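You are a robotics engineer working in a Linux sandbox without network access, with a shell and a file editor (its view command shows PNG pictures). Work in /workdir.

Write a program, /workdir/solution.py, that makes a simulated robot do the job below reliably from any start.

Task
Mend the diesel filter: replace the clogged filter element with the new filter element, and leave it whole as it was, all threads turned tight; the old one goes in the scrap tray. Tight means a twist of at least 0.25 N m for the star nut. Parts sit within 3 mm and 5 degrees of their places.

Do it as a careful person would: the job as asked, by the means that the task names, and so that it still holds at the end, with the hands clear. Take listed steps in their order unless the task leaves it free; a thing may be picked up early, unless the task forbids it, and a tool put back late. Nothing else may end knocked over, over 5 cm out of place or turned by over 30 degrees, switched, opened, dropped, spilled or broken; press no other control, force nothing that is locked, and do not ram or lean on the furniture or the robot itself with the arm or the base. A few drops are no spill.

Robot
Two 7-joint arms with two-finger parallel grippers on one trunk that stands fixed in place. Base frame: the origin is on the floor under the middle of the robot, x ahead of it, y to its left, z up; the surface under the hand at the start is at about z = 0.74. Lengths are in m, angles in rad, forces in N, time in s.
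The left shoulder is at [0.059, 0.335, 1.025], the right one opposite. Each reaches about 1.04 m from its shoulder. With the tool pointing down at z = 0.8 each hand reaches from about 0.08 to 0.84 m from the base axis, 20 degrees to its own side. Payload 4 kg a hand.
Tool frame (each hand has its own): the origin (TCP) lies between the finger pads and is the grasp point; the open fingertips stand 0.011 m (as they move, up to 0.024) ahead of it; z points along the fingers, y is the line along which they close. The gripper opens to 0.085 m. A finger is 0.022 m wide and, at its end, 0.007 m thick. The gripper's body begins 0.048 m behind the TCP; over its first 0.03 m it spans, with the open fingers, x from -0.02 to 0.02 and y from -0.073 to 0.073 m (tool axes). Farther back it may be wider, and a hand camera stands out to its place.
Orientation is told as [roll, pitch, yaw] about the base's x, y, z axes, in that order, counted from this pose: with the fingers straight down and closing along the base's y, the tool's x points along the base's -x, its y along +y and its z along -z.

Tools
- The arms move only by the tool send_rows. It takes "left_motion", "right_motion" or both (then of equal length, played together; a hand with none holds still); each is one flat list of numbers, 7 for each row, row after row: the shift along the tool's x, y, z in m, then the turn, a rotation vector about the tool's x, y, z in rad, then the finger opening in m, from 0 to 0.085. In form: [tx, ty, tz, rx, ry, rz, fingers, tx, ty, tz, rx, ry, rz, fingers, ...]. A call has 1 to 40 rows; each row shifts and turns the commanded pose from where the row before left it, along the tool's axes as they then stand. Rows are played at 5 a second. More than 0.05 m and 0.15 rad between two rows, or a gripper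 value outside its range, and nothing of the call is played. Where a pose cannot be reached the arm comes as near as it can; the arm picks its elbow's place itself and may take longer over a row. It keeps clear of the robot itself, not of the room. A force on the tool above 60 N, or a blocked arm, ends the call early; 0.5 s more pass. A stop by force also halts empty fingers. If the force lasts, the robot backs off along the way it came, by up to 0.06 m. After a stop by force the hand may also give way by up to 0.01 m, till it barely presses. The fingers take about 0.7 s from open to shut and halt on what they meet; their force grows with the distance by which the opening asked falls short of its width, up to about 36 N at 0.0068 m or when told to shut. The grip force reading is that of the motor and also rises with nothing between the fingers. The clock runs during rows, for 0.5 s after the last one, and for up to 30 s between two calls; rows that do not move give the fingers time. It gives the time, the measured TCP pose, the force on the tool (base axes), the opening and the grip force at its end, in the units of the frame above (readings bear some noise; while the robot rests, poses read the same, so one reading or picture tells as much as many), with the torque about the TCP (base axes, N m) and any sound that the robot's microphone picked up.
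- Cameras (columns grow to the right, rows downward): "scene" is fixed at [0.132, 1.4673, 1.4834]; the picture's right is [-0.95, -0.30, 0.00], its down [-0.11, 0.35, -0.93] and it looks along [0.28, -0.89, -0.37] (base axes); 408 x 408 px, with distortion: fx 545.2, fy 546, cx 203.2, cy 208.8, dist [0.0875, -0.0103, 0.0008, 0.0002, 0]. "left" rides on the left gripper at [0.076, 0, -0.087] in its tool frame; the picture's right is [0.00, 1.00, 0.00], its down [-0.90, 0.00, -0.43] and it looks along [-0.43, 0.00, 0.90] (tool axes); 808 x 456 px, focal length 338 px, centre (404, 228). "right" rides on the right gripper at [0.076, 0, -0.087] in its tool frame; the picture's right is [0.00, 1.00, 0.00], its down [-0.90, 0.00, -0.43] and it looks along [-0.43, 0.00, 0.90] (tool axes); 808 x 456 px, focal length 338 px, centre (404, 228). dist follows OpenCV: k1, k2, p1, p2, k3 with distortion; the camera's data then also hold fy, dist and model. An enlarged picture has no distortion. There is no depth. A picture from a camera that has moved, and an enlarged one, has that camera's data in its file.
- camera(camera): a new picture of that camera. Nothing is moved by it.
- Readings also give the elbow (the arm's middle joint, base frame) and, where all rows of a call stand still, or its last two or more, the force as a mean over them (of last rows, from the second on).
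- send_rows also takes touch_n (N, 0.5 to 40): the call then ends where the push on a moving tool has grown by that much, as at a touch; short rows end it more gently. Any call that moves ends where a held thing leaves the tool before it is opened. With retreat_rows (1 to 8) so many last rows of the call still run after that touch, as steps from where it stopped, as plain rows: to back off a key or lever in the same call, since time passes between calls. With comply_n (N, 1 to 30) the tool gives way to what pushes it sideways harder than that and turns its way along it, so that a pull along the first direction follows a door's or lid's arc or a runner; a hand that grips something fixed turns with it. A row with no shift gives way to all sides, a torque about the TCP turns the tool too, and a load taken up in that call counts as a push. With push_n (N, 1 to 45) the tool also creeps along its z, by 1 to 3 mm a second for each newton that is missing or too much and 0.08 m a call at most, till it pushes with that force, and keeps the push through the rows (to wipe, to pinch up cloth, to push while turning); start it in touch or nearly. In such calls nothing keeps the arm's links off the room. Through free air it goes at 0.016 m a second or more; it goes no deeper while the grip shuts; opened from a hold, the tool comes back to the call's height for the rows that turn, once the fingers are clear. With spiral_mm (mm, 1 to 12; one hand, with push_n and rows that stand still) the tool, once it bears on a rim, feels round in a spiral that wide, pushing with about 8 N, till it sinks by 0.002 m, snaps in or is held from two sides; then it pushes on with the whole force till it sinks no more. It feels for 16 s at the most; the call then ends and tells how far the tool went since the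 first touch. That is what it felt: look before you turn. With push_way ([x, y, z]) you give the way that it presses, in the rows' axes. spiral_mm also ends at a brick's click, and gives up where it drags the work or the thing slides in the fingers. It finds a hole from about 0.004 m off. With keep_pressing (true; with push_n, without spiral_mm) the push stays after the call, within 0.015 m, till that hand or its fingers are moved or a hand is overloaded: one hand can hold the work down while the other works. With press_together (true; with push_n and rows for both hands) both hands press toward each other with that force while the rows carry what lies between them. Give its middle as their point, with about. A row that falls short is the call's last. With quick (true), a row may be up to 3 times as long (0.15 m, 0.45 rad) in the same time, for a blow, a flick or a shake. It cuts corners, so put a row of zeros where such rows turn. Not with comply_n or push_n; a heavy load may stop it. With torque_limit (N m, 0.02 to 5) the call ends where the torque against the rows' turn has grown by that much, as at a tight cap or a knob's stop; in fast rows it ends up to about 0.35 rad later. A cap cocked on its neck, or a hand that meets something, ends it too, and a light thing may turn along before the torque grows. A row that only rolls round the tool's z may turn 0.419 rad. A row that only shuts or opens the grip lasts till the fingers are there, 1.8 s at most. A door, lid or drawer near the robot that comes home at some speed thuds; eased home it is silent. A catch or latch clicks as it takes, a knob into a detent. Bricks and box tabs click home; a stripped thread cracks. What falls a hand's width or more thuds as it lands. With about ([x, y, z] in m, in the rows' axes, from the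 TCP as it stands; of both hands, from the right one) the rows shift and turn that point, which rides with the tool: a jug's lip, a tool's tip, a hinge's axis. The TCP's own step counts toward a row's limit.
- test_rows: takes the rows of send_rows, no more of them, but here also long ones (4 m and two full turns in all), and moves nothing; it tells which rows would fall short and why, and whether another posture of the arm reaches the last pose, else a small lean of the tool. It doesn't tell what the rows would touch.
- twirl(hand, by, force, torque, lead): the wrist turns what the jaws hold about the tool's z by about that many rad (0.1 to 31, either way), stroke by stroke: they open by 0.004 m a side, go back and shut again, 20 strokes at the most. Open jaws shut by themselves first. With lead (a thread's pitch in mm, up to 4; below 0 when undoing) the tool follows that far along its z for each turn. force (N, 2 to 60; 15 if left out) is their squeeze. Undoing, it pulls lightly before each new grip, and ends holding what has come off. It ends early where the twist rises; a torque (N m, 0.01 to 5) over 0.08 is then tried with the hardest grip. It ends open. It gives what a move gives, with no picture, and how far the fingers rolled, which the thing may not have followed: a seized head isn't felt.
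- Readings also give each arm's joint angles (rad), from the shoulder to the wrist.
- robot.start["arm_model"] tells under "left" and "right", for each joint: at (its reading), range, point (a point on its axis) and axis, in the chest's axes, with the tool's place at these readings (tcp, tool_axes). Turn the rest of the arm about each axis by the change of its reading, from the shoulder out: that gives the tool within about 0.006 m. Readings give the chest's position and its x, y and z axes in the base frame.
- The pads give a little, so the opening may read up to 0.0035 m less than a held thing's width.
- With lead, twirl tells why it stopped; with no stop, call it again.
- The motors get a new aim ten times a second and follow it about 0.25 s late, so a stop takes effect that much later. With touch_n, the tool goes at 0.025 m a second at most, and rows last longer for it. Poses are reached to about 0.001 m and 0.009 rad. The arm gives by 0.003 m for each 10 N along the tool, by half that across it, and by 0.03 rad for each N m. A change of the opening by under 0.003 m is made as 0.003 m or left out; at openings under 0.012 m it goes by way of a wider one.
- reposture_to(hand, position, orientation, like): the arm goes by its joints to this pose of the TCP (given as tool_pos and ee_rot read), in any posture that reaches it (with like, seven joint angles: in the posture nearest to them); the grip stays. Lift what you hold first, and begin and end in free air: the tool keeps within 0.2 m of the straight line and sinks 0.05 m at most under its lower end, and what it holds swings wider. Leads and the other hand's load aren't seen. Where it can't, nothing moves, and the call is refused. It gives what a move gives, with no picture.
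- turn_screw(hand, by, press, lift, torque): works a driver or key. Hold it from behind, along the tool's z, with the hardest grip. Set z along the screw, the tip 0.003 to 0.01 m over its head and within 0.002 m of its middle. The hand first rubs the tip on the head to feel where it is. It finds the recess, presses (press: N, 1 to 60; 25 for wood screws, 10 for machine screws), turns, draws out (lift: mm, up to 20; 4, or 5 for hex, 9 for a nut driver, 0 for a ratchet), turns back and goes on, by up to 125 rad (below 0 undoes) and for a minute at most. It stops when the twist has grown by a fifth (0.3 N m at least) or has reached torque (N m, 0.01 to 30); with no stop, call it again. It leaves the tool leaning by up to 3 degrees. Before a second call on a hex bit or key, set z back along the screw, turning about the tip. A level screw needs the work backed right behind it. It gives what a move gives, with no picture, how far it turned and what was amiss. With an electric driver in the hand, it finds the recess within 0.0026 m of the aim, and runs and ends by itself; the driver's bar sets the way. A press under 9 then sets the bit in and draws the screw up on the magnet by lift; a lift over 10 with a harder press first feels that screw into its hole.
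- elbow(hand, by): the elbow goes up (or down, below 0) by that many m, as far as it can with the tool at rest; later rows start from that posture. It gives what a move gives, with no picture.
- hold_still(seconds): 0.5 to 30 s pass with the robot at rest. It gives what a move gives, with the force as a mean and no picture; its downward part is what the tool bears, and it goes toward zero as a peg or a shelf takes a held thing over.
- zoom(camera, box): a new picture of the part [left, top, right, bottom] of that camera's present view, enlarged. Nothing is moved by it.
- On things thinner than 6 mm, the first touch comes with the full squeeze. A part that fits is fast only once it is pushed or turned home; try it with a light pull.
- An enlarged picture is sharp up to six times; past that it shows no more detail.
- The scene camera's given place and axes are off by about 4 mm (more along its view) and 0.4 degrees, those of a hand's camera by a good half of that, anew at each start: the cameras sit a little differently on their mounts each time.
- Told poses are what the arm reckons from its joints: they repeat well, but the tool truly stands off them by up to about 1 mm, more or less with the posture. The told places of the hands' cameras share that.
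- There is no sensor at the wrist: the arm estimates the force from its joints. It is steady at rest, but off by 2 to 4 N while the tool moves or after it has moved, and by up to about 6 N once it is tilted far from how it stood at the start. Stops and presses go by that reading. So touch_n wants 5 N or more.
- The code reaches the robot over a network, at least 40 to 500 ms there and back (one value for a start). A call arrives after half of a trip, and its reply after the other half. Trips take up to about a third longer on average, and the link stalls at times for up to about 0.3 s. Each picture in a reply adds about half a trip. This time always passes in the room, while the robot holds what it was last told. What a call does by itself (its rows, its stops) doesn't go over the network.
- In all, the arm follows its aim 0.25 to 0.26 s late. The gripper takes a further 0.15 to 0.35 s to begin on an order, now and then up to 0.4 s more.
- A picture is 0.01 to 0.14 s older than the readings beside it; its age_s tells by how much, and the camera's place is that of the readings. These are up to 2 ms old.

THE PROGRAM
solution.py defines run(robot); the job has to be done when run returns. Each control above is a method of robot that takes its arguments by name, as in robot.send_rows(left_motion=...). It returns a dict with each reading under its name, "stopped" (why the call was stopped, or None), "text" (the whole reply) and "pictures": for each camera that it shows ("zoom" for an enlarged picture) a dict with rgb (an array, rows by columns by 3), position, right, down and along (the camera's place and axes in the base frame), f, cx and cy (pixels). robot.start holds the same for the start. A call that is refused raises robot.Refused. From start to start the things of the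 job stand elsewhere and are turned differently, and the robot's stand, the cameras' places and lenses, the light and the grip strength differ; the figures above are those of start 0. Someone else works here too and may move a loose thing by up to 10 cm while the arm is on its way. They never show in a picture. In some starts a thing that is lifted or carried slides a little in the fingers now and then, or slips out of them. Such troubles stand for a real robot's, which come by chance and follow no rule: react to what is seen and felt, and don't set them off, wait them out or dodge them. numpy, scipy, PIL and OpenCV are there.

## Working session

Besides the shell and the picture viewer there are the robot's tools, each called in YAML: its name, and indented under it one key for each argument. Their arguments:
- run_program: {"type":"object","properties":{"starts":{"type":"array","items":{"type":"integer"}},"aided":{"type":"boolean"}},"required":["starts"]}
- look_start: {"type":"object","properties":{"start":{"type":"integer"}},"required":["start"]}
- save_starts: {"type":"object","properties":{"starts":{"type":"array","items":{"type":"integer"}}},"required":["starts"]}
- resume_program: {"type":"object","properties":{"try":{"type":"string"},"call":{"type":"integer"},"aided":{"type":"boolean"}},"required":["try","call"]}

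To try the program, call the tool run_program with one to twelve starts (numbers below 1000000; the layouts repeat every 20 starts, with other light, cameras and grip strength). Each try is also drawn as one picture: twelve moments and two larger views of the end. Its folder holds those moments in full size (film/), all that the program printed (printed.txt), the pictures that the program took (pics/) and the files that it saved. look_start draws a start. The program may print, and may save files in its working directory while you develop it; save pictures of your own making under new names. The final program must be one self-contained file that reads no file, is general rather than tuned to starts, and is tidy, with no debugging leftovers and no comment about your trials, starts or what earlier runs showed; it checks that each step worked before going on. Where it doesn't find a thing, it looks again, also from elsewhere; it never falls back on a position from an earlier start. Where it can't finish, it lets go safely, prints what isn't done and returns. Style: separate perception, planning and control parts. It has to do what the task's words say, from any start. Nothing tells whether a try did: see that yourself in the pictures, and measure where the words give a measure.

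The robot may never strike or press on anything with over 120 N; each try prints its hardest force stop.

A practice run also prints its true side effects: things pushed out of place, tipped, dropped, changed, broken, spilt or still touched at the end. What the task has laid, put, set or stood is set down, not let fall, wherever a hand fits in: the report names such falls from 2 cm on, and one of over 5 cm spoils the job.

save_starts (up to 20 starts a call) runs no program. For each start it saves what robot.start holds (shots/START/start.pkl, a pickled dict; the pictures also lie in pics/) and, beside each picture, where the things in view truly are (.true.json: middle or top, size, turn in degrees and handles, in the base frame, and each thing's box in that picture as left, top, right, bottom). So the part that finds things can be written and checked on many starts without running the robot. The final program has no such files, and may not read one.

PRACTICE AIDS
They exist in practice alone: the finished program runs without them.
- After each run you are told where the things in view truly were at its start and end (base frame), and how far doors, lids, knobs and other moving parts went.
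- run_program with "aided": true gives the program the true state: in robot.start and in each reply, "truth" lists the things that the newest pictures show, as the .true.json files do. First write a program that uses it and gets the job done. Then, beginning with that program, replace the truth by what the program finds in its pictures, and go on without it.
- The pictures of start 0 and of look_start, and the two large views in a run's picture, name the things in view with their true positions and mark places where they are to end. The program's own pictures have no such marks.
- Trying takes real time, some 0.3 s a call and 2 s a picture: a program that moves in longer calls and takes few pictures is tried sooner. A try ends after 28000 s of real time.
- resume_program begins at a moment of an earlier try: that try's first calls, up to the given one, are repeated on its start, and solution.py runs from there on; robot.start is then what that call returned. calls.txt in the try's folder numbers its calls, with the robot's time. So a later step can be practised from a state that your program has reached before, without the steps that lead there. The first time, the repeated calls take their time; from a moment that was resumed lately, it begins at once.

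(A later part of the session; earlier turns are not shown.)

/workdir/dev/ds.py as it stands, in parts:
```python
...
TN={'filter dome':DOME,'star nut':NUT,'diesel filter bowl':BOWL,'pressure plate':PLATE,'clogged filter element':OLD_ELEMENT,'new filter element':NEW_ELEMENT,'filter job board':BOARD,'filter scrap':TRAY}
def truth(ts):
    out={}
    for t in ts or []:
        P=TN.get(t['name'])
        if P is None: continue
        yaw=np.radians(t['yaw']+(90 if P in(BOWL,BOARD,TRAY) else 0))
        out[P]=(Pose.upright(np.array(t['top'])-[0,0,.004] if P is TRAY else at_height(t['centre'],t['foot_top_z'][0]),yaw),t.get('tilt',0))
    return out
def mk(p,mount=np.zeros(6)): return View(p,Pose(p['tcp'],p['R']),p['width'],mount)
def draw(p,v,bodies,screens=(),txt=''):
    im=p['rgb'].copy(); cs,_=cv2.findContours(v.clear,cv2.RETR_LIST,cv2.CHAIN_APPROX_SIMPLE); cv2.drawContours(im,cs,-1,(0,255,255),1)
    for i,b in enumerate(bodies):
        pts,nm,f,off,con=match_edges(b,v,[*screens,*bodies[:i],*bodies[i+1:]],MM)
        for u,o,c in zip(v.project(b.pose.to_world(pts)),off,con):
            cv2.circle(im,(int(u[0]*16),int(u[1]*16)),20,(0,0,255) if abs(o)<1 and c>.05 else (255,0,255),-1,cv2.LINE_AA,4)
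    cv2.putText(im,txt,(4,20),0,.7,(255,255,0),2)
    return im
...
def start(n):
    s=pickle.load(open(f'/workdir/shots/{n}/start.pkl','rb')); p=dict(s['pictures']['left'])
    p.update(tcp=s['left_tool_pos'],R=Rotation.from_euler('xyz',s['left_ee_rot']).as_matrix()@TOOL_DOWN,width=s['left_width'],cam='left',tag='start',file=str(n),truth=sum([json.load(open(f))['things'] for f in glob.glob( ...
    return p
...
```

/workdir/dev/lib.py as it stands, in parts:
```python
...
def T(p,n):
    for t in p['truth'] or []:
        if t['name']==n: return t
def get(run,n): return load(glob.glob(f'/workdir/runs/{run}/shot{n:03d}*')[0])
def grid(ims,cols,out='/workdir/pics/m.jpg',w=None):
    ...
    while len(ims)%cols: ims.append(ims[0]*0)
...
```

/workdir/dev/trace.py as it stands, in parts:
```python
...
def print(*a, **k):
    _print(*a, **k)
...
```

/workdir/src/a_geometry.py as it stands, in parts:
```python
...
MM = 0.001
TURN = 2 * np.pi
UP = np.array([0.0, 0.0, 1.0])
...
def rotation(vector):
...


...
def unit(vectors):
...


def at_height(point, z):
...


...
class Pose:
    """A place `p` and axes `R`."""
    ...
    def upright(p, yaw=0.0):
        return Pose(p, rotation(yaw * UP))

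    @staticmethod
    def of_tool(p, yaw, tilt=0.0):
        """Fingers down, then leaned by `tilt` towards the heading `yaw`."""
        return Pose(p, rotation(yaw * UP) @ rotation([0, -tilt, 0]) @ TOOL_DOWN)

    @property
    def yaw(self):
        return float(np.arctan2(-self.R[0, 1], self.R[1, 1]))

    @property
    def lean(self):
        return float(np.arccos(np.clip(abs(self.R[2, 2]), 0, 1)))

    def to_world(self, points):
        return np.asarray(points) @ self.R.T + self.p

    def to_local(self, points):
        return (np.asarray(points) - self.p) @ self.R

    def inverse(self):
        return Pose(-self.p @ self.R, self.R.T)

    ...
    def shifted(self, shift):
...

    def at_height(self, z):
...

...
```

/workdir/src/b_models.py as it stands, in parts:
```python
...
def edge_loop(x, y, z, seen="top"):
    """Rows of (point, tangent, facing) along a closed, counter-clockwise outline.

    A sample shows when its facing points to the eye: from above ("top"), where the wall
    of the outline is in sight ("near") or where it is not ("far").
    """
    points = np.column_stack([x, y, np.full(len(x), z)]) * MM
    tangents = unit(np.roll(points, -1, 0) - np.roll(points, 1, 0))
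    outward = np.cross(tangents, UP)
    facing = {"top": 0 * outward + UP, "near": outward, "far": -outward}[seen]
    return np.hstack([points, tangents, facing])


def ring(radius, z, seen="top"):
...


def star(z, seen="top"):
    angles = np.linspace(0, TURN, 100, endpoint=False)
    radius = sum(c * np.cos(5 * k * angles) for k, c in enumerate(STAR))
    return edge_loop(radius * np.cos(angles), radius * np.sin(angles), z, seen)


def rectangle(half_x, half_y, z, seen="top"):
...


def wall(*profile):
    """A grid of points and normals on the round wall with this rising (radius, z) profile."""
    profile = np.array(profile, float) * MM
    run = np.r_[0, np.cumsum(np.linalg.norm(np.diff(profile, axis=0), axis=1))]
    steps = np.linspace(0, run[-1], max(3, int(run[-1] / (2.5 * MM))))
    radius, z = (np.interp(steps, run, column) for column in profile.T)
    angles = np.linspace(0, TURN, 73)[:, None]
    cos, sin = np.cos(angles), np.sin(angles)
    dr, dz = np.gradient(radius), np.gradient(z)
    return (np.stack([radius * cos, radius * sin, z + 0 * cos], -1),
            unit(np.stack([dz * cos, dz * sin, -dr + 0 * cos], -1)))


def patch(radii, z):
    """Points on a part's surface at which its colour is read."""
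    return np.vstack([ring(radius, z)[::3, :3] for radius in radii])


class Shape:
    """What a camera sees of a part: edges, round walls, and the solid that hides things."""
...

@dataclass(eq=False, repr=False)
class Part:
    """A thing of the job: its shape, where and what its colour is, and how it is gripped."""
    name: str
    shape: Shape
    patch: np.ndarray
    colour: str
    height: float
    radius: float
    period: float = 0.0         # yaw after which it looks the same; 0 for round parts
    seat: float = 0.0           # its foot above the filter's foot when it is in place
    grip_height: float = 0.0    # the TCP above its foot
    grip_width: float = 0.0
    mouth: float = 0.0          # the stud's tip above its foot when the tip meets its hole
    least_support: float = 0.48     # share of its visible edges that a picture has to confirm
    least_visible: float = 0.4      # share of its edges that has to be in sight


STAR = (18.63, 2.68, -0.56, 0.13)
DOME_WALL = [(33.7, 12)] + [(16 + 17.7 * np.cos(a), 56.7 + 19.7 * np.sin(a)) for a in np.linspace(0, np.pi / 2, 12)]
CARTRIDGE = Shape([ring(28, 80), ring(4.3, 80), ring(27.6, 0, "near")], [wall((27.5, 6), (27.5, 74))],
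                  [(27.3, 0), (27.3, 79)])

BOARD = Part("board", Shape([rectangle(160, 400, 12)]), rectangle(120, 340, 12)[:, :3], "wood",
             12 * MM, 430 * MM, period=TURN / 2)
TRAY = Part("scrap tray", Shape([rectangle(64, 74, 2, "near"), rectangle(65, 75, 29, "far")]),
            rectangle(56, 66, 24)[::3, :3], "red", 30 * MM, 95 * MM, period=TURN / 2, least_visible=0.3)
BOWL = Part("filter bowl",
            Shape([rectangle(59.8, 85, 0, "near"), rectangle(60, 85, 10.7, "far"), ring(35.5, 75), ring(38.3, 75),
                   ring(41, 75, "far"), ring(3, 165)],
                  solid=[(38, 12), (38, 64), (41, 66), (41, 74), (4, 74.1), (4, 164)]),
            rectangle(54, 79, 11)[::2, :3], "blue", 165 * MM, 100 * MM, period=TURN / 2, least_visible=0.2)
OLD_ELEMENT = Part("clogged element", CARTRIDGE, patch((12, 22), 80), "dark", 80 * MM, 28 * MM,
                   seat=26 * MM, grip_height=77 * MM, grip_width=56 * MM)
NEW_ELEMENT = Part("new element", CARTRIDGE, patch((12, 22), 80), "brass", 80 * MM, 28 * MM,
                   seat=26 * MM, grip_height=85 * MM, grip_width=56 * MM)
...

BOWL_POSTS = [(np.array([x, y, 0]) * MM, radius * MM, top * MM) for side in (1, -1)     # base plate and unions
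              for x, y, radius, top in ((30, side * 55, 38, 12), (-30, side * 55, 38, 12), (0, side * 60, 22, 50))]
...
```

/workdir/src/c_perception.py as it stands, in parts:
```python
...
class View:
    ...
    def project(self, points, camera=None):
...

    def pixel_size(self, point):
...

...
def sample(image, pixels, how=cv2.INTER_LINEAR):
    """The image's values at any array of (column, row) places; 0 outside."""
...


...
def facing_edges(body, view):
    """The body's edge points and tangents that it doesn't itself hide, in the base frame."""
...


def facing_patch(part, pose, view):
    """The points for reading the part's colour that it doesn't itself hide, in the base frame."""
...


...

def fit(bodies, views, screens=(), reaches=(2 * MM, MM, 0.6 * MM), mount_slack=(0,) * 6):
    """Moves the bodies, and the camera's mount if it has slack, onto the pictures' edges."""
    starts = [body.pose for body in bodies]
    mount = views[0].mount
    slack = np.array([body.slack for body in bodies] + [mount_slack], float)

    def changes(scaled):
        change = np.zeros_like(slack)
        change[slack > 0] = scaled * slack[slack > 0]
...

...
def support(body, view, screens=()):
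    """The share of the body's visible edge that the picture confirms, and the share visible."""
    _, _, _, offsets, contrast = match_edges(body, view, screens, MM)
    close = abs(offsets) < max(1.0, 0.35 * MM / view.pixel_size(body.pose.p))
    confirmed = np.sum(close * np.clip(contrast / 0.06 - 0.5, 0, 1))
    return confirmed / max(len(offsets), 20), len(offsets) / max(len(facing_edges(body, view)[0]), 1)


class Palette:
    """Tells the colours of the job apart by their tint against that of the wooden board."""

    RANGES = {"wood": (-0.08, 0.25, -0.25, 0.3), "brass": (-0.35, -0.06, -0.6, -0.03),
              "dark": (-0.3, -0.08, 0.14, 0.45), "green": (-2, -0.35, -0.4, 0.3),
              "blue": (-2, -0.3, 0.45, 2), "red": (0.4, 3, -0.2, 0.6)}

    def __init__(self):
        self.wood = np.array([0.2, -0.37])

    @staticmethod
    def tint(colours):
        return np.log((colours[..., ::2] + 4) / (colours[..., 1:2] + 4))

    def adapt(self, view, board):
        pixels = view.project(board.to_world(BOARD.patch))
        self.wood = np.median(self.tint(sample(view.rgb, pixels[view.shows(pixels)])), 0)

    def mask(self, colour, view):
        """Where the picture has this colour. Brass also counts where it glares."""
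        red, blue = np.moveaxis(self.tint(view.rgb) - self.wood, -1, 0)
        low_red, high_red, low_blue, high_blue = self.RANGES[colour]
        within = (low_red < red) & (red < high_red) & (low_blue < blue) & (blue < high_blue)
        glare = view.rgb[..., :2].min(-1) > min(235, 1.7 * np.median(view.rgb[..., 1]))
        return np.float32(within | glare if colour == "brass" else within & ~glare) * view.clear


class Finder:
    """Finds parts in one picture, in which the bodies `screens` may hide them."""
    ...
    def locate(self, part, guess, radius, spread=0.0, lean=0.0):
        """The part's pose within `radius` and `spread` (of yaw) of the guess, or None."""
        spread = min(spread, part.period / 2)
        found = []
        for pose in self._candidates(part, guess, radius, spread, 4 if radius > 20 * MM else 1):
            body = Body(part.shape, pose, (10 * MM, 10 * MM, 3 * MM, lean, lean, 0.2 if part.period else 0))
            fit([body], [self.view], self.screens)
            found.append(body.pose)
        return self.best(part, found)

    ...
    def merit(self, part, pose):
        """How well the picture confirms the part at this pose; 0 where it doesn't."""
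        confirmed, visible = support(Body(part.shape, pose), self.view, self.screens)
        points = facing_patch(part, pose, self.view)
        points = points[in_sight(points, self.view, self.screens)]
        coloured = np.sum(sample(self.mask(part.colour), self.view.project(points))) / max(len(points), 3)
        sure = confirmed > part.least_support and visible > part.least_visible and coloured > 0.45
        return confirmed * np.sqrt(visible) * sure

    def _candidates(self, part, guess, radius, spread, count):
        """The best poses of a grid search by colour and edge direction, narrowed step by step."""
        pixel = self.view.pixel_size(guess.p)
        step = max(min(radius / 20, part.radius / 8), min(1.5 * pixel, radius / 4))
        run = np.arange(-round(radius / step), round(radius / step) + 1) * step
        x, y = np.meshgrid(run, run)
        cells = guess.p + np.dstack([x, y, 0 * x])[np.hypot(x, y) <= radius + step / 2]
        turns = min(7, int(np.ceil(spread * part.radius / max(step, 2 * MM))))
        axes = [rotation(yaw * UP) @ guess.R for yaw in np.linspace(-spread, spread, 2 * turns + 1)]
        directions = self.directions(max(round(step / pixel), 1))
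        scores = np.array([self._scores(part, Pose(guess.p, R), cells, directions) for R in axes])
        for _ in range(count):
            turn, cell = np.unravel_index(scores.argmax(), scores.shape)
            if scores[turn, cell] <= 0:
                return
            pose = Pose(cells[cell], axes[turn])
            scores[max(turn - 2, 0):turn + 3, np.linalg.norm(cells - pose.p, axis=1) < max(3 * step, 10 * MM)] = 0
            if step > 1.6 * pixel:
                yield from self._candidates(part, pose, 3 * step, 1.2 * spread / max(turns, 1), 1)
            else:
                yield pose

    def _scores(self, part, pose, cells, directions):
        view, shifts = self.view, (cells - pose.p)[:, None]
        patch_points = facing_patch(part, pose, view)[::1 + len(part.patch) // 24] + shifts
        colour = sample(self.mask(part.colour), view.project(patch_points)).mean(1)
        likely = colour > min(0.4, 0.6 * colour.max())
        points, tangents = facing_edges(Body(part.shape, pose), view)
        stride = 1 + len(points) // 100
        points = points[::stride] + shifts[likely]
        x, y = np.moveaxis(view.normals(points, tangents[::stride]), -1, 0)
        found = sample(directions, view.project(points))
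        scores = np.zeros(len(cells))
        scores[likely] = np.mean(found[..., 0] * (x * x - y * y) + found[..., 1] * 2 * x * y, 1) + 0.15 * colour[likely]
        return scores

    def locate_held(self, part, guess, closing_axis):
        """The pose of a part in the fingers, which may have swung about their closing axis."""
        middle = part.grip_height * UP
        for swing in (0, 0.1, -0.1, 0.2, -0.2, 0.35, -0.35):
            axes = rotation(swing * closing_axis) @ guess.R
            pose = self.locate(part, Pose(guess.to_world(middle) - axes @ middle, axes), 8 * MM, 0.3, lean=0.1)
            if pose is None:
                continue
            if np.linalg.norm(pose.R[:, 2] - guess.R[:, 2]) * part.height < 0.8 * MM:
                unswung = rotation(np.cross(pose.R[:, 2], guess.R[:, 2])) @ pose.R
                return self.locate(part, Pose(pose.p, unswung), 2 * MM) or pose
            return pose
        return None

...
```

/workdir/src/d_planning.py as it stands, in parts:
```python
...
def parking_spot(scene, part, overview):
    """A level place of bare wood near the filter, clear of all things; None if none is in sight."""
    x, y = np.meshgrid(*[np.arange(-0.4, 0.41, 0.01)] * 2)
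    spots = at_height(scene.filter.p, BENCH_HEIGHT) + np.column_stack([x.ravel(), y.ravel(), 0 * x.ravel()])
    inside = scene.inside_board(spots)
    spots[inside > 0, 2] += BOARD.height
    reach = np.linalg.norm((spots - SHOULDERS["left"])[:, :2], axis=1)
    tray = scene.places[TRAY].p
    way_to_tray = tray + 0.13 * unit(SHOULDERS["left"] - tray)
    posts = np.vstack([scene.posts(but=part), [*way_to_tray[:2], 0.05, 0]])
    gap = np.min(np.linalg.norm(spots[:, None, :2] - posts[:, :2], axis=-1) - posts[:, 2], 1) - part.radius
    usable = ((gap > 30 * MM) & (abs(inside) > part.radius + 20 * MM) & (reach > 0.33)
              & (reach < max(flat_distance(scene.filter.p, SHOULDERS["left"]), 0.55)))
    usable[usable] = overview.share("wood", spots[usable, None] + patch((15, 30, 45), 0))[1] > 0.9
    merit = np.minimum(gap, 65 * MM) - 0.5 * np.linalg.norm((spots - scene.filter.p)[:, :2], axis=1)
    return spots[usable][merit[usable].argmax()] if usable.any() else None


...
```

View /workdir/pics/m.jpg

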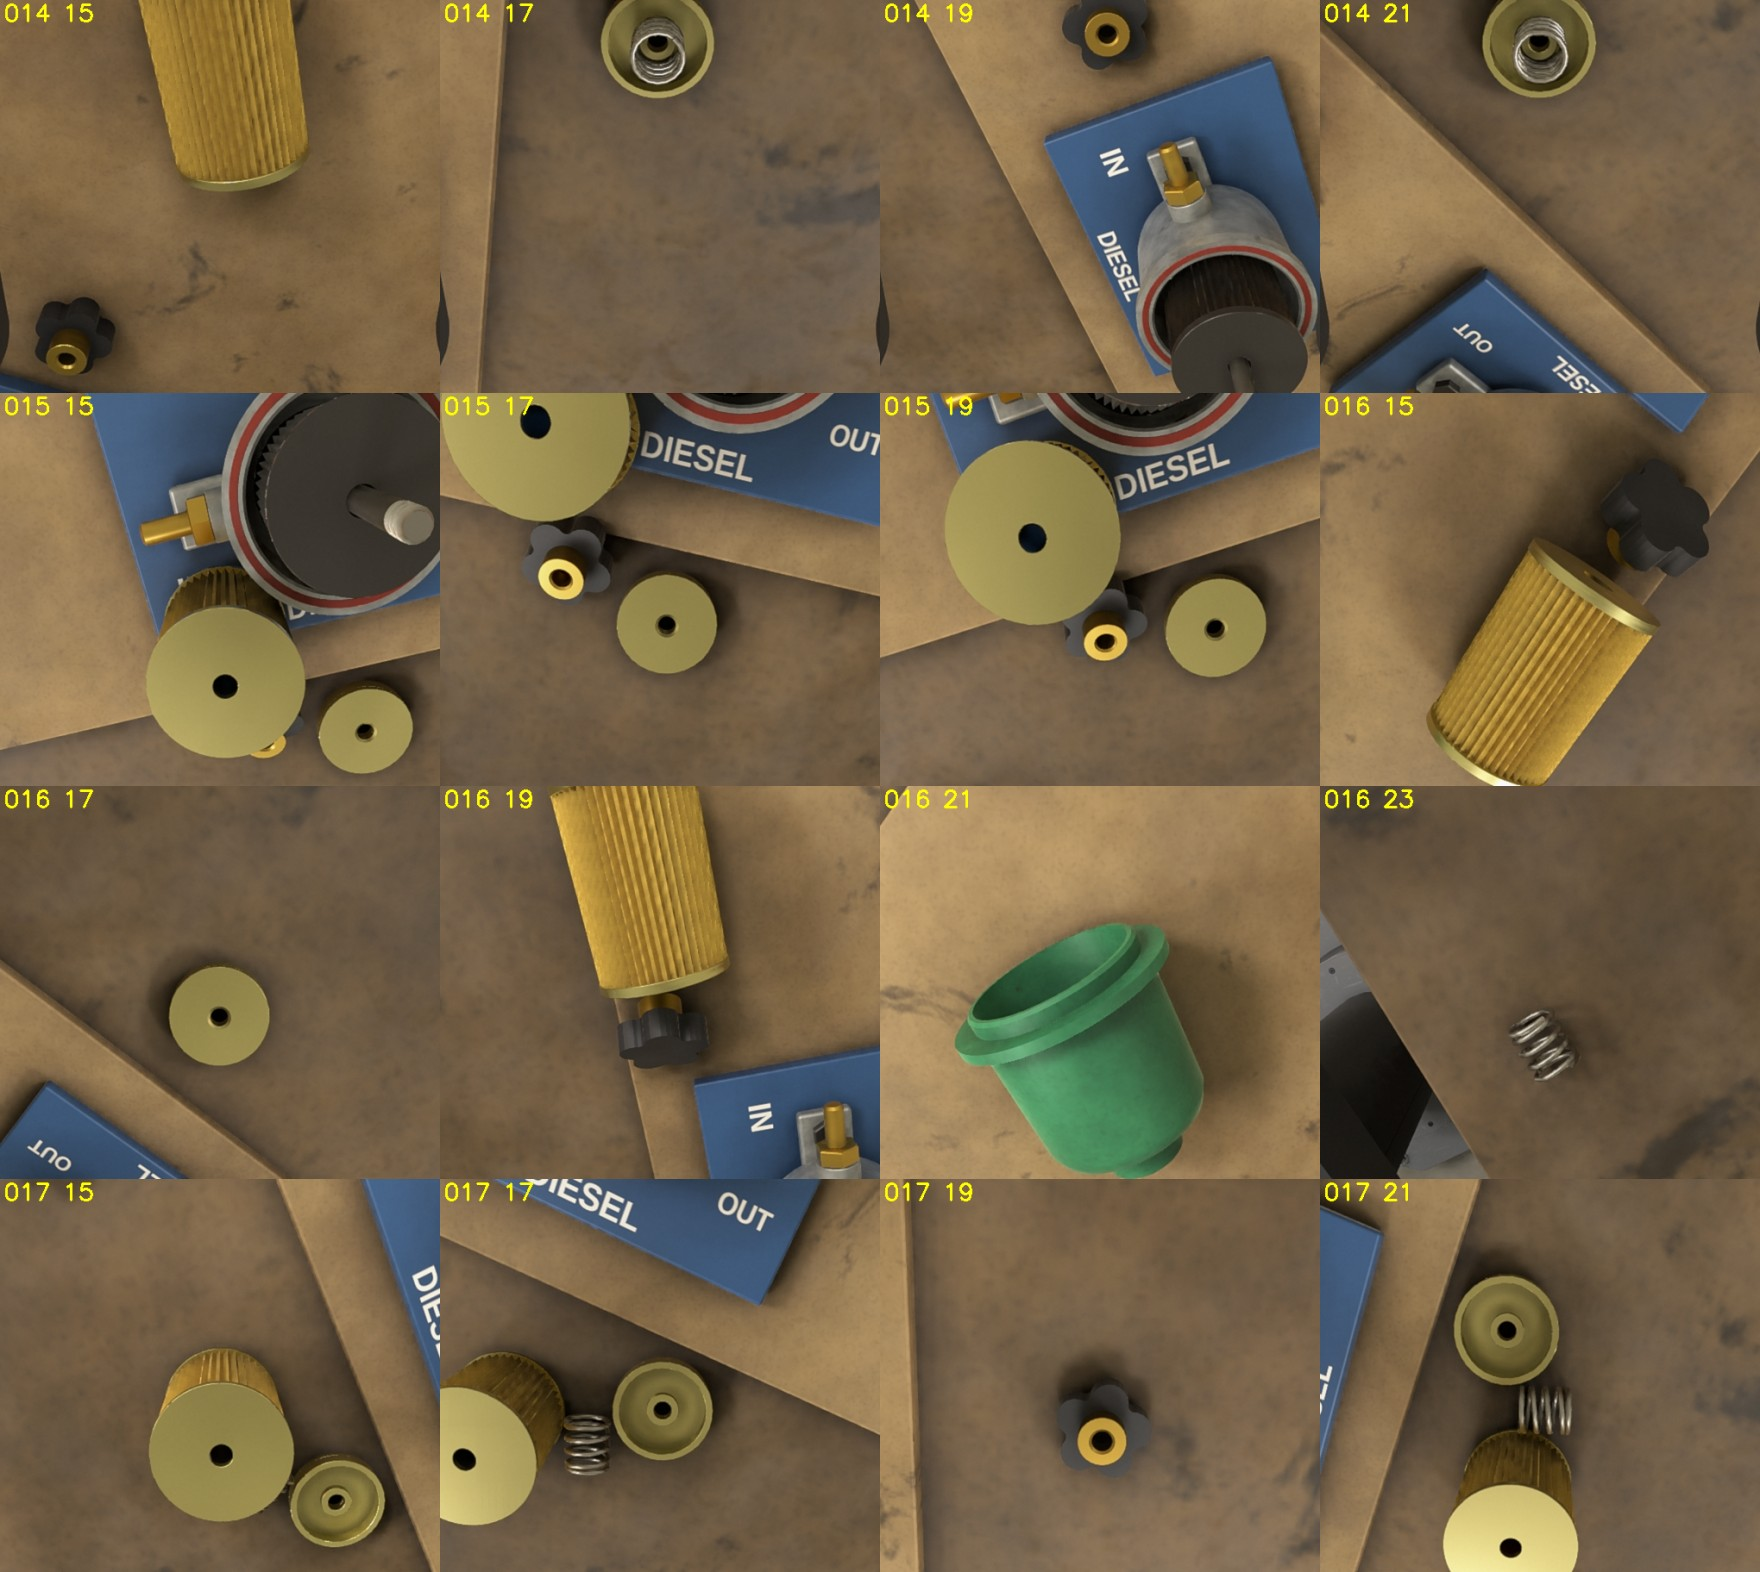

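```bash
cd /workdir && python3 - <<'E'
def sub(f,a,b):
    s=open(f).read(); assert s.count(a)==1,(f,a,s.count(a)); open(f,'w').write(s.replace(a,b))
A='src/a_geometry.py'; B='src/b_models.py'; C='src/c_perception.py'
sub(A,'''    @property
    def lean(self):
        return float(np.arccos(np.clip(abs(self.R[2, 2]), 0, 1)))
''','''    @property
    def lean(self):
        return float(np.arccos(np.clip(self.R[2, 2], -1, 1)))

    @property
    def is_fallen(self):
        return self.lean > 0.6
''')
sub(B,'''    A sample shows when its facing points to the eye: from above ("top"), where the wall
    of the outline is in sight ("near") or where it is not ("far").
''','''    A sample shows when its facing points to the eye: from the "top", from the "bottom", where
    the wall of the outline is in sight ("near") or where it is not ("far").
''')
sub(B,'''{"top": 0 * outward + UP, "near"''','''{"top": 0 * outward + UP, "bottom": 0 * outward - UP, "near"''')
sub(B,'''def star(z, seen="top"):
    angles = np.linspace(0, TURN, 100, endpoint=False)
    radius = sum(c * np.cos(5 * k * angles) for k, c in enumerate(STAR))
    return edge_loop(radius * np.cos(angles), radius * np.sin(angles), z, seen)
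''','''def star_radius(angles):
    return sum(c * np.cos(5 * k * angles) for k, c in enumerate((18.63, 2.68, -0.56, 0.13)))


def star(z):
    angles = np.linspace(0, TURN, 100, endpoint=False)
    return edge_loop(star_radius(angles) * np.cos(angles), star_radius(angles) * np.sin(angles), z)
''')
s=open(B).read(); i=s.index('def wall('); j=s.index('def patch(')
s=s[:i]+'''def wall(*profile, scale=np.ones_like):
    """A grid of points and normals on the wall with this rising (radius, z) profile.
    It is round, unless `scale` varies the radius with the angle."""
    def spokes(offset):
        angles = np.linspace(0, TURN, 73) + offset
        return (scale(angles) * [np.cos(angles), np.sin(angles), 0 * angles]).T[:, None]

    profile = np.array(profile, float) * MM
    rows = [(*(start + share * run), *unit(run)) for start, run in zip(profile, np.diff(profile, axis=0))
            for share in np.linspace(0, 1, 2 + int(np.linalg.norm(run) / (3 * MM)))]
    radius, z, outward, upward = np.transpose(rows)[..., None]
    normals = np.cross(spokes(0.01) - spokes(-0.01), outward * spokes(0) + upward * UP)
    return radius * spokes(0) + z * UP, unit(normals)


'''+s[j:]
s=s.replace('''def patch(radii, z):
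    """Points on a part's surface at which its colour is read."""
    return np.vstack([ring(radius, z)[::3, :3] for radius in radii])
''','''def patch(*circles):
    """Points on these (radius, z) circles of a part's surface, at which its colour is read."""
    return np.vstack([ring(radius, z)[::3, :3] for radius, z in circles])
''')
s=s.replace('''    least_visible: float = 0.4      # share of its edges that has to be in sight
''','''    least_visible: float = 0.4      # share of its edges that has to be in sight
    least_coloured: float = 0.45    # share of its patch that has to show its colour
    fallen: "Part" = None           # how it looks and is gripped when it doesn't stand upright
    rests: tuple = ()               # the (lean, spin) in which it can then lie, in degrees

    def seen_as(self, pose):
        return self.fallen if pose.is_fallen else self

    def middle(self, pose):
        return pose.to_world(self.seen_as(pose).height / 2 * UP)

    def resting(self, axes, spot):
        """Its pose with these axes, its middle above the spot and its lowest point level with it."""
        lowest = min((grid @ axes[2]).min() for grid, _ in self.fallen.shape.walls)
        return Pose(spot - at_height(self.middle(Pose(0 * UP, axes)), lowest), axes)

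    def can_fall(self, rests, **changes):
        """This part, able to lie in these rests, in which it differs by these changes."""
        return replace(self, rests=rests, fallen=replace(self, period=TURN, **changes))
''')
i=s.index('STAR = ('); j=s.index('BOWL_POSTS')
s=s[:i]+'''DOME_WALL = [(33.7, 12)] + [(16 + 17.7 * np.cos(a), 56.7 + 19.7 * np.sin(a)) for a in np.linspace(0, np.pi / 2, 8)]
DOME_PROFILE = [(33.7, 0), (33.7, 6), (41, 6.1), (41, 10.4), (33.7, 10.5), *DOME_WALL, (15.5, 76.5), (15.5, 85)]
CARTRIDGE = Shape([ring(28, 80), ring(4.3, 80), ring(27.6, 0, "near")], [wall((27.5, 6), (27.5, 74))],
                  [(27.3, 0), (27.3, 79)])
LYING_CARTRIDGE = dict(shape=Shape([ring(4.3, 80), ring(4.3, 0, "bottom")], [wall((9, 0), (27.7, 0), (27.7, 80), (9, 80))],
                                   [(27.3, 1), (27.3, 79)]),
                       patch=patch((27, 20), (27, 60)), grip_height=52 * MM)
COILS = [ring(10.3, z, seen) for z in (1, 7, 13, 19, 25) for seen in ("near", "far")]

BOARD = Part("board", Shape([rectangle(160, 400, 12)]), rectangle(120, 340, 12)[:, :3], "wood",
             12 * MM, 430 * MM, period=TURN / 2)
TRAY = Part("scrap tray", Shape([rectangle(64, 74, 2, "near"), rectangle(65, 75, 29, "far")]),
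            rectangle(56, 66, 24)[::3, :3], "red", 30 * MM, 95 * MM, period=TURN / 2, least_visible=0.3)
BOWL = Part("filter bowl",
            Shape([rectangle(59.8, 85, 0, "near"), rectangle(60, 85, 10.7, "far"), ring(35.5, 75), ring(38.3, 75),
                   ring(41, 75, "far"), ring(3, 165)],
                  solid=[(38, 12), (38, 64), (41, 66), (41, 74), (4, 74.1), (4, 164)]),
            rectangle(54, 79, 11)[::2, :3], "blue", 165 * MM, 100 * MM, period=TURN / 2, least_visible=0.2)
OLD_ELEMENT = Part("clogged element", CARTRIDGE, patch((12, 80), (22, 80)), "dark", 80 * MM, 28 * MM,
                   seat=26 * MM, grip_height=77 * MM, grip_width=56 * MM
                   ).can_fall([(90, 0)], **LYING_CARTRIDGE, colour="soot")
NEW_ELEMENT = Part("new element", CARTRIDGE, patch((12, 80), (22, 80)), "brass", 80 * MM, 28 * MM,
                   seat=26 * MM, grip_height=85 * MM, grip_width=56 * MM
                   ).can_fall([(90, 0)], **LYING_CARTRIDGE, colour="yellow")
PLATE = Part("pressure plate",
             Shape([ring(24, 13), ring(20.9, 13), ring(23.5, 2, "near")],
                   solid=[(23, 0), (23, 12), (12, 12.1), (12, 30)]),
             patch((22.5, 13)), "brass", 30 * MM, 24 * MM,
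             seat=106 * MM, grip_height=23 * MM, grip_width=47 * MM, least_support=0.58
             ).can_fall([(180, 0), (90, 0)], height=13 * MM, grip_height=6.5 * MM, patch=patch((10, 0), (19, 0), (23, 6)),
                        shape=Shape([ring(4.3, 0, "bottom")], [wall((9, 0), (23.7, 0), (23.7, 13), (9, 13))],
                                    [(23, 1), (23, 12)]))
SPRING = Part("spring", Shape(COILS, [wall((11.4, 0), (11.4, 26))]), patch((10.3, 4), (10.3, 13), (10.3, 22)), "steel",
              26 * MM, 12 * MM, seat=110 * MM, grip_height=34 * MM, grip_width=22.4 * MM, least_coloured=0.25
              ).can_fall([(90, 0)], grip_height=16 * MM)
DOME = Part("dome",
            Shape([ring(41, 8.3, "near"), ring(41, 10.2, "far"), ring(15.3, 85), ring(4.3, 85)], [wall(*DOME_WALL)],
                  [(33, 0), (33, 8), (41, 8.3), (41, 10.2), *DOME_WALL, (15.3, 84.5)]),
            patch((25, 73)), "green", 85 * MM, 41 * MM,
            seat=69 * MM, grip_height=98 * MM, grip_width=31.5 * MM, mouth=72 * MM, least_visible=0.3
            ).can_fall([(97, 0), (180, 0)], grip_height=48 * MM, grip_width=67 * MM, patch=patch((33, 20), (33, 55)),
                       shape=Shape([ring(4.3, 85)], [wall((30, 0), *DOME_PROFILE, (9, 85))], DOME_PROFILE))
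NUT = Part("star nut", Shape([star(25)], solid=[(8, 0), (8, 12), (21, 12.1), (21, 24)]),
           patch((4, 25), (8, 25)), "dark", 25 * MM, 22 * MM,
           period=TURN / 5, seat=154 * MM, grip_height=30 * MM, grip_width=39.6 * MM, least_visible=0.6
           ).can_fall([(180, 0), (46, 0), (53, 36), (90, 36)], grip_height=18.5 * MM, patch=patch((14, 12), (14, 25)),
                      shape=Shape([ring(4, 0, "bottom"), ring(8.8, 0, "bottom")],
                                  [wall((8.8, 0), (8.8, 12)), wall((0.5, 12), (1, 12), (1, 25), (0.5, 25), scale=star_radius)],
                                  [(8.8, 1), (8.8, 12), (17, 12.1), (17, 24)]))

'''+s[j:]
open(B,'w').write(s)
sub('src/d_planning.py','patch((15, 30, 45), 0)','patch((15, 0), (30, 0), (45, 0))')
sub(C,'''              "blue": (-2, -0.3, 0.45, 2), "red": (0.4, 3, -0.2, 0.6)}''','''              "blue": (-2, -0.3, 0.45, 2), "red": (0.4, 3, -0.2, 0.6), "yellow": (-0.1, 0.3, -1.9, -0.3),
              "soot": (-0.3, 0.2, -0.1, 0.45), "steel": (-0.3, -0.04, 0.07, 0.45)}''')
sub(C,'''        spread = min(spread, part.period / 2)
        found = []
        for pose in self._candidates(part, guess, radius, spread, 4 if radius > 20 * MM else 1):
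            body = Body(part.shape, pose, (10 * MM, 10 * MM, 3 * MM, lean, lean, 0.2 if part.period else 0))
            fit([body], [self.view], self.screens)
            found.append(body.pose)
''','''        model, found = part.seen_as(guess), []
        lean = max(lean, 0.2 * guess.is_fallen)
        slack = (10 * MM, 10 * MM, 3 * MM, lean, lean, 0.2 if model.period else 0)
        for pose in self._candidates(model, guess, radius, min(spread, model.period / 2), 4 if radius > 20 * MM else 1):
            body = Body(model.shape, pose, slack)
            fit([body], [self.view], self.screens, WIDE_REACHES if guess.is_fallen else REACHES)
            found.append(body.pose)
''')
sub(C,'''reaches=(2 * MM, MM, 0.6 * MM), mount_slack''','''reaches=REACHES, mount_slack''')
sub(C,'''@dataclass
class Body:''','''REACHES = (2 * MM, MM, 0.6 * MM)      # how far from the model a fit seeks edges, round by round
WIDE_REACHES = (4 * MM, 2.5 * MM, 1.5 * MM, MM, 0.6 * MM)


@dataclass
class Body:''')
sub(C,'''    """The share of the body's visible edge that the picture confirms, and the share visible."""''','''    """Of the body's edge samples: how many the picture confirms, how many it shows, and how many face it."""''')
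sub(C,'''    return confirmed / max(len(offsets), 20), len(offsets) / max(len(facing_edges(body, view)[0]), 1)
''','''    return confirmed, max(len(offsets), 20), len(facing_edges(body, view)[0])
''')
sub(C,'''        confirmed, visible = support(Body(part.shape, pose), self.view, self.screens)
        points = facing_patch(part, pose, self.view)
''','''        part = part.seen_as(pose)
        confirmed, shown, facing = support(Body(part.shape, pose), self.view, self.screens)
        points = facing_patch(part, pose, self.view)
''')
sub(C,'''        sure = confirmed > part.least_support and visible > part.least_visible and coloured > 0.45
        return confirmed * np.sqrt(visible) * sure
''','''        sure = (confirmed > part.least_support * shown and shown > part.least_visible * facing
                and coloured > part.least_coloured)
        return (confirmed - 0.4 * shown) * sure
''')
s=open(C).read(); i=s.index('    def _candidates('); j=s.index('    def locate_held')
s=s[:i]+'''    def _candidates(self, part, guess, radius, spread, count):
        """The best poses of a grid search by colour and edge direction, narrowed step by step."""
        pixel = self.view.pixel_size(guess.p)
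        step = max(min(radius / 20, part.radius / 8), min(1.5 * pixel, radius / 4))
        run = np.arange(-round(radius / step), round(radius / step) + 1) * step
        x, y = np.meshgrid(run, run)
        shifts = np.dstack([x, y, 0 * x])[np.hypot(x, y) <= radius + step / 2]
        turns = min(12 if guess.is_fallen else 7, int(np.ceil(spread * part.radius / max(step, 2 * MM))))
        middle = Pose(guess.to_world(part.height / 2 * UP))
        poses = [Pose.upright(middle.p, yaw) @ middle.inverse() @ guess for yaw in np.linspace(-spread, spread, 2 * turns + 1)]
        directions = self.directions(max(round(step / pixel), 1))
        scores = np.array([self._scores(part, pose, shifts[:, None], directions) for pose in poses])
        for _ in range(count):
            turn, cell = np.unravel_index(scores.argmax(), scores.shape)
            if scores[turn, cell] <= 0:
                return
            pose = poses[turn].shifted(shifts[cell])
            scores[max(turn - 2, 0):turn + 3, np.linalg.norm(shifts - shifts[cell], axis=1) < max(3 * step, 10 * MM)] = 0
            if step > 1.6 * pixel:
                yield from self._candidates(part, pose, 3 * step, 1.2 * spread / max(turns, 1), 1)
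            else:
                yield pose

    def _scores(self, part, pose, shifts, directions):
        view = self.view
        patch_points = facing_patch(part, pose, view)[::1 + len(part.patch) // 24] + shifts
        colour = sample(self.mask(part.colour), view.project(patch_points)).mean(1)
        likely = colour > min(0.9 * part.least_coloured, 0.6 * colour.max())
        points, tangents = facing_edges(Body(part.shape, pose), view)
        stride = 1 + len(points) // 100
        points = points[::stride] + shifts[likely]
        x, y = np.moveaxis(view.normals(points, tangents[::stride]), -1, 0)
        found = sample(directions, view.project(points))
        scores = np.zeros(len(shifts))
        scores[likely] = np.mean(found[..., 0] * (x * x - y * y) + found[..., 1] * 2 * x * y, 1) + 0.15 * colour[likely]
        return scores

'''+s[j:]
open(C,'w').write(s)
E
cat > dev/fal.py <<'E'
# fallen-part dataset: shots with truth centres
from ds import *
TN['filter spring']=SPRING
M18=np.array([float(x) for x in open('/workdir/runs/012_start18/log.txt').read().split('mount')[-1].split()[:6]])*1e-3
def finder(p,screens=()):
    v=mk(p,p['mount'] if p.get('mount') is not None else M18); pal=Palette(); pal.wood=WOOD.get(p['file'].split('/')[-2][4:],pal.wood)
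    return Finder(v,pal,screens)
WOOD={}
for n in (18,6,4):
    p=start(n); pal=Palette(); b=truth(p['truth'])[BOARD][0]; pal.adapt(mk(p),b); WOOD[f'start{n}']=pal.wood
def tr(p): return {TN[t['name']]:t for t in p['truth'] if t['name'] in TN}
def rest_axes(l,s): return rotation([0,np.radians(l),0])@rotation(np.radians(s)*UP)
E
cat > /tmp/v1.py <<'E'
import sys; sys.path.insert(0,'/workdir/dev')
from fal import *
import time
ims=[]
for r,n,P in (('016',21,DOME),('016',15,NEW_ELEMENT),('016',15,NUT),('016',19,NUT),('017',19,NUT),('015',17,NUT),('016',17,PLATE),('016',23,SPRING),('017',21,SPRING),('014',15,NUT),('017',17,SPRING),('015',19,PLATE)):
    p=get(r+'_start18',n); t=tr(p)[P]; F=finder(p); c=np.array(t['centre']); t0=time.time()
    z=.752 if (r,P) in(('016',DOME),('016',NEW_ELEMENT),('016',NUT),('014',NUT)) else .74
    res=[]
    for l,s in P.rests:
        g=P.resting(rest_axes(l,s),at_height(c,z))
        for pose in F._candidates(P.fallen,g,.025,np.pi,4):
            b=Body(P.fallen.shape,pose,(.01,.01,.003,.2,.2,.2)); fit([b],[F.view],(),WIDE_REACHES); s_=support(b,F.view); res.append((s_[0]-.4*s_[1],s_,b,l))
    res.sort(key=lambda e:-e[0]); e,s_,b,l=res[0]
    pts=facing_patch(P.fallen,b.pose,F.view); col=sample(F.mask(P.fallen.colour),F.view.project(pts)).mean()
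    print(r,n,P.name,f'{time.time()-t0:.1f}s',t['tilt'],'rest',l,'lean',round(np.degrees(b.pose.lean)),np.round((P.middle(b.pose)-c)*1e3,1),np.round(s_),f'{s_[0]/s_[1]:.2f} col {col:.2f}',[(round(x[0]),x[3]) for x in res[1:5]])
    im=draw(p,F.view,[b]); u=F.view.project(c).astype(int); h=170 if P.radius>.025 else 85
    im=cv2.getRectSubPix(im,(2*h,2*h),(float(u[0]),float(u[1]))); ims.append(cv2.resize(im,(420,420),interpolation=cv2.INTER_CUBIC))
grid(ims,4)
E
python3 /tmp/v1.py
```

```text
Traceback (most recent call last):
  File "/tmp/v1.py", line 2, in <module>
    from fal import *
  File "/workdir/dev/fal.py", line 10, in <module>
    p=start(n); pal=Palette(); b=truth(p['truth'])[BOARD][0]; pal.adapt(mk(p),b); WOOD[f'start{n}']=pal.wood
                                 ~~~~~~~~~~~~~~~~~^^^^^^^
KeyError: <ds.Part object at 0x7f0848496cf0>
```

View /workdir/pics/m.jpg

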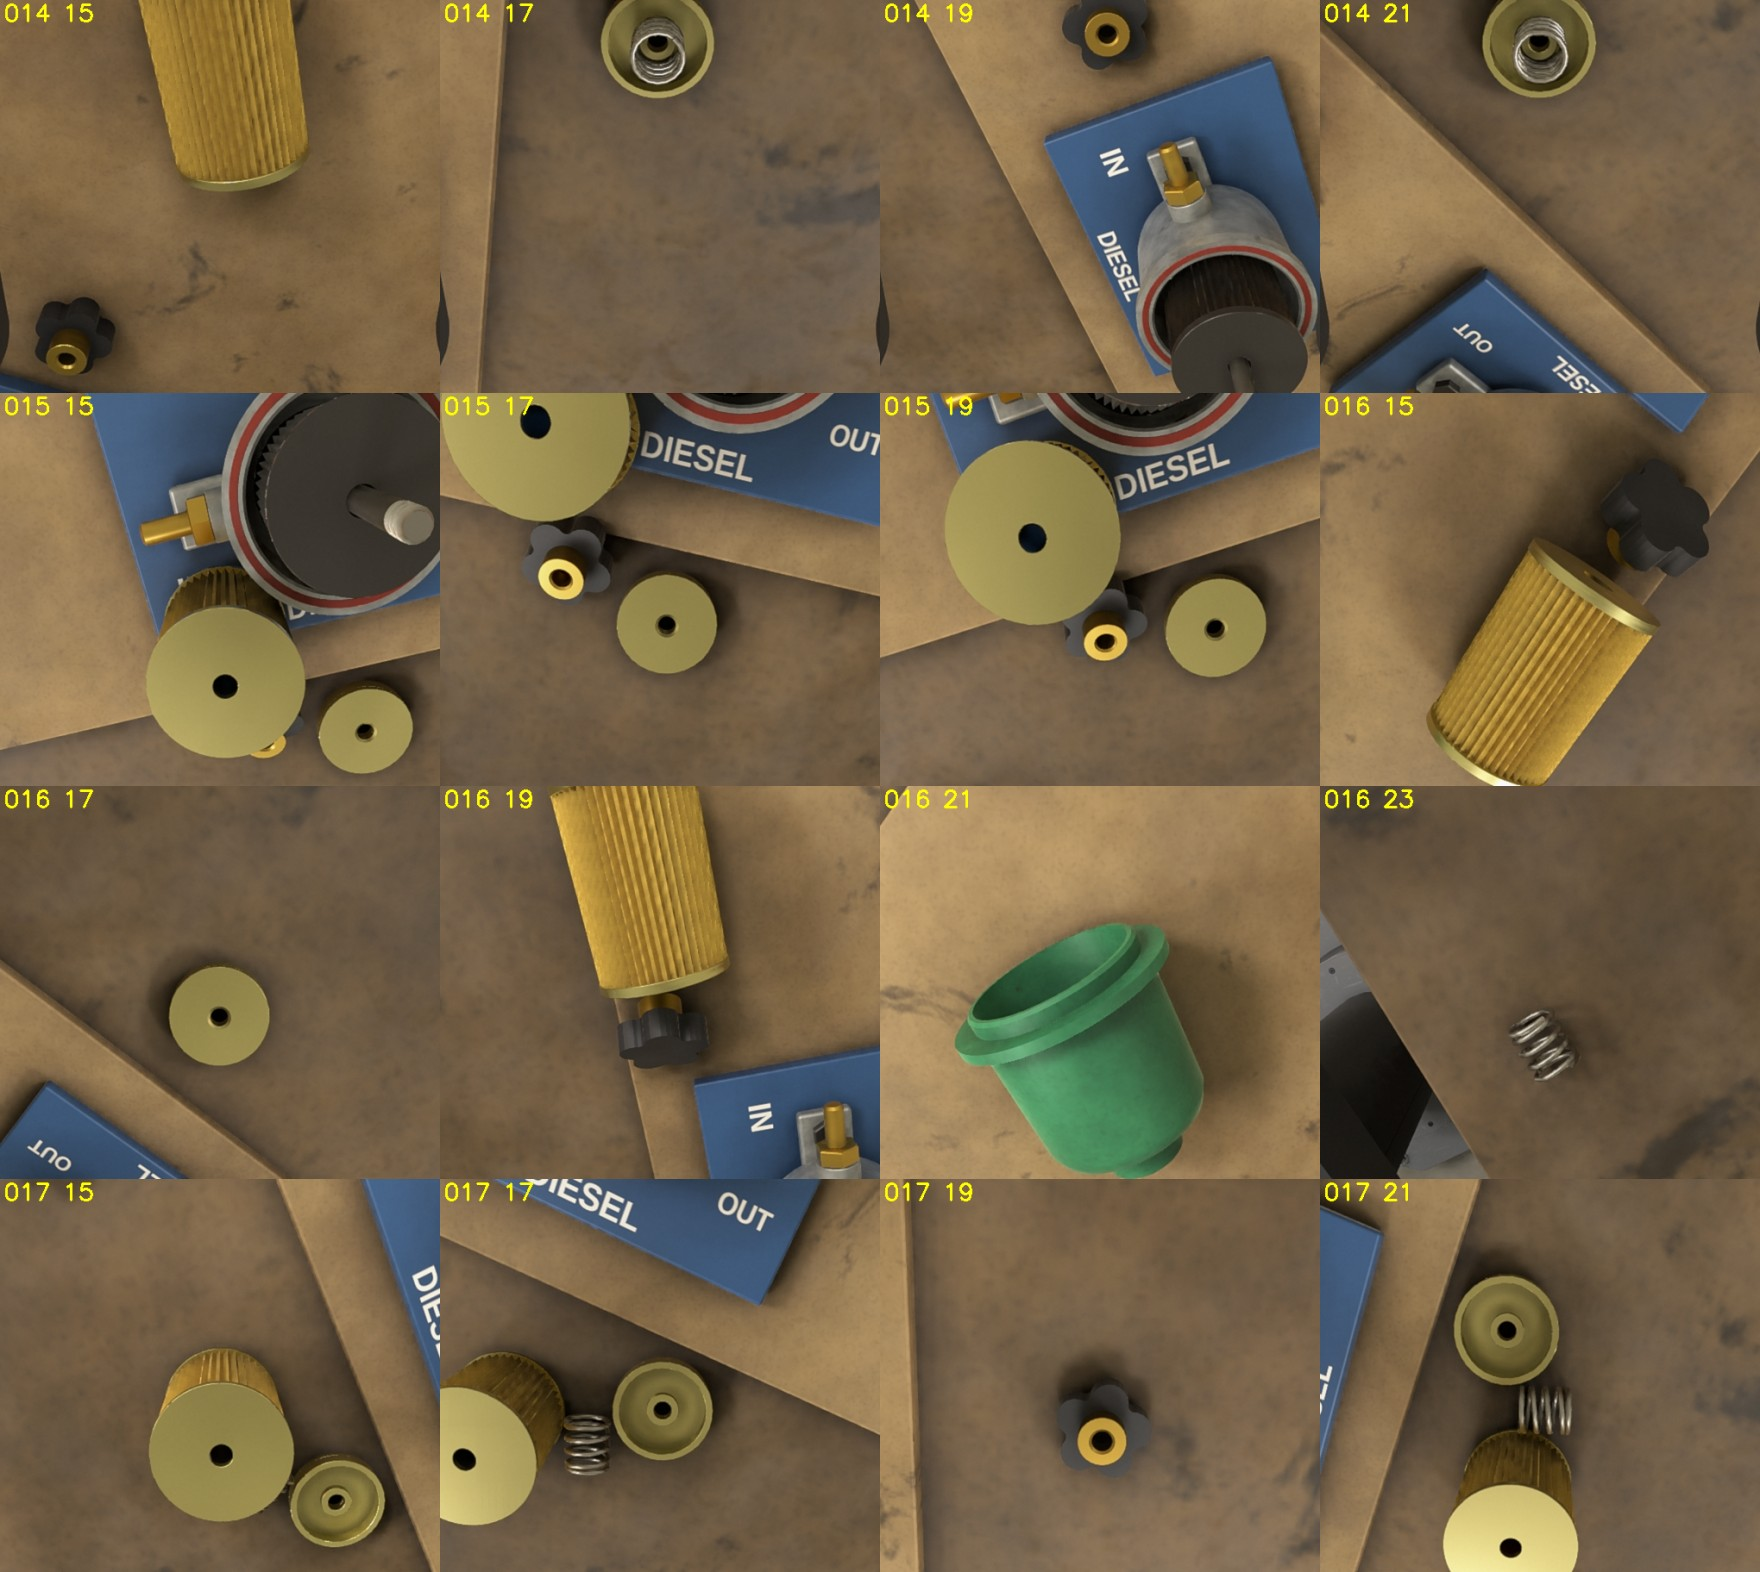

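```bash
cd /workdir && sed -i "s/b=truth(p\['truth'\])\[BOARD\]\[0\];/b=Pose(at_height(truth(p['truth'])[DOME][0].p,.74)+[.07,0,0]);/" dev/fal.py && python3 /tmp/v1.py
```

```text
016 21 dome 2.3s 97 rest 97 lean 97 [-1.3 -0.5 -3.2] [119. 220. 229.] 0.54 col 0.96 [(-34, 97), (-37, 180), (-41, 180), (-42, 180)]
016 15 new element 1.8s 90 rest 90 lean 90 [-0.5  1.3 -0. ] [119. 138. 153.] 0.86 col 0.89 [(62, 90), (-5, 90), (-38, 90)]
016 15 star nut 3.0s 52 rest 53 lean 52 [-0.7  0.9  0.3] [69. 91. 91.] 0.76 col 0.94 [(6, 53), (-15, 53), (-15, 53), (-17, 90)]
016 19 star nut 2.2s 52 rest 53 lean 52 [-0.1  0.8  0.4] [71. 90. 90.] 0.79 col 1.00 [(14, 90), (1, 53), (0, 90), (-3, 53)]
017 19 star nut 1.8s 180 rest 180 lean 178 [-0.4 -0.2  2.5] [ 72. 156. 156.] 0.46 col 0.85 [(9, 180), (1, 180), (-2, 180), (-7, 46)]
015 17 star nut 1.5s 159 rest 90 lean 88 [ 7.2 -0.6 -1.2] [ 73. 145. 145.] 0.50 col 0.35 [(7, 46), (6, 53), (2, 46), (2, 46)]
016 17 pressure plate 1.3s 180 rest 180 lean 177 [-1.2  0.4  3.4] [ 89. 109. 109.] 0.82 col 0.92 [(43, 180), (42, 180), (42, 180), (-11, 90)]
016 23 spring 0.7s 90 rest 90 lean 94 [-1.2  2.1 -1.9] [ 63. 145. 145.] 0.43 col 0.74 [(3, 90), (2, 90), (-4, 90)]
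017 21 spring 0.7s 90 rest 90 lean 88 [-2.6 -1.4  3.6] [ 70. 145. 145.] 0.48 col 0.60 [(10, 90), (8, 90), (5, 90)]
014 15 star nut 2.7s 180 rest 180 lean 177 [-1.7 -1.3 -3.1] [104. 140. 140.] 0.74 col 0.81 [(47, 180), (45, 180), (45, 180), (-3, 46)]
017 17 spring 0.8s 90 rest 90 lean 93 [-2.8  0.9  3.6] [ 91. 145. 145.] 0.63 col 0.43 [(15, 90), (13, 90), (10, 90)]
015 19 pressure plate 1.2s 180 rest 180 lean 178 [0.1 0.8 3.8] [ 98. 109. 109.] 0.90 col 0.88 [(53, 180), (52, 180), (52, 180), (-4, 90)]
```

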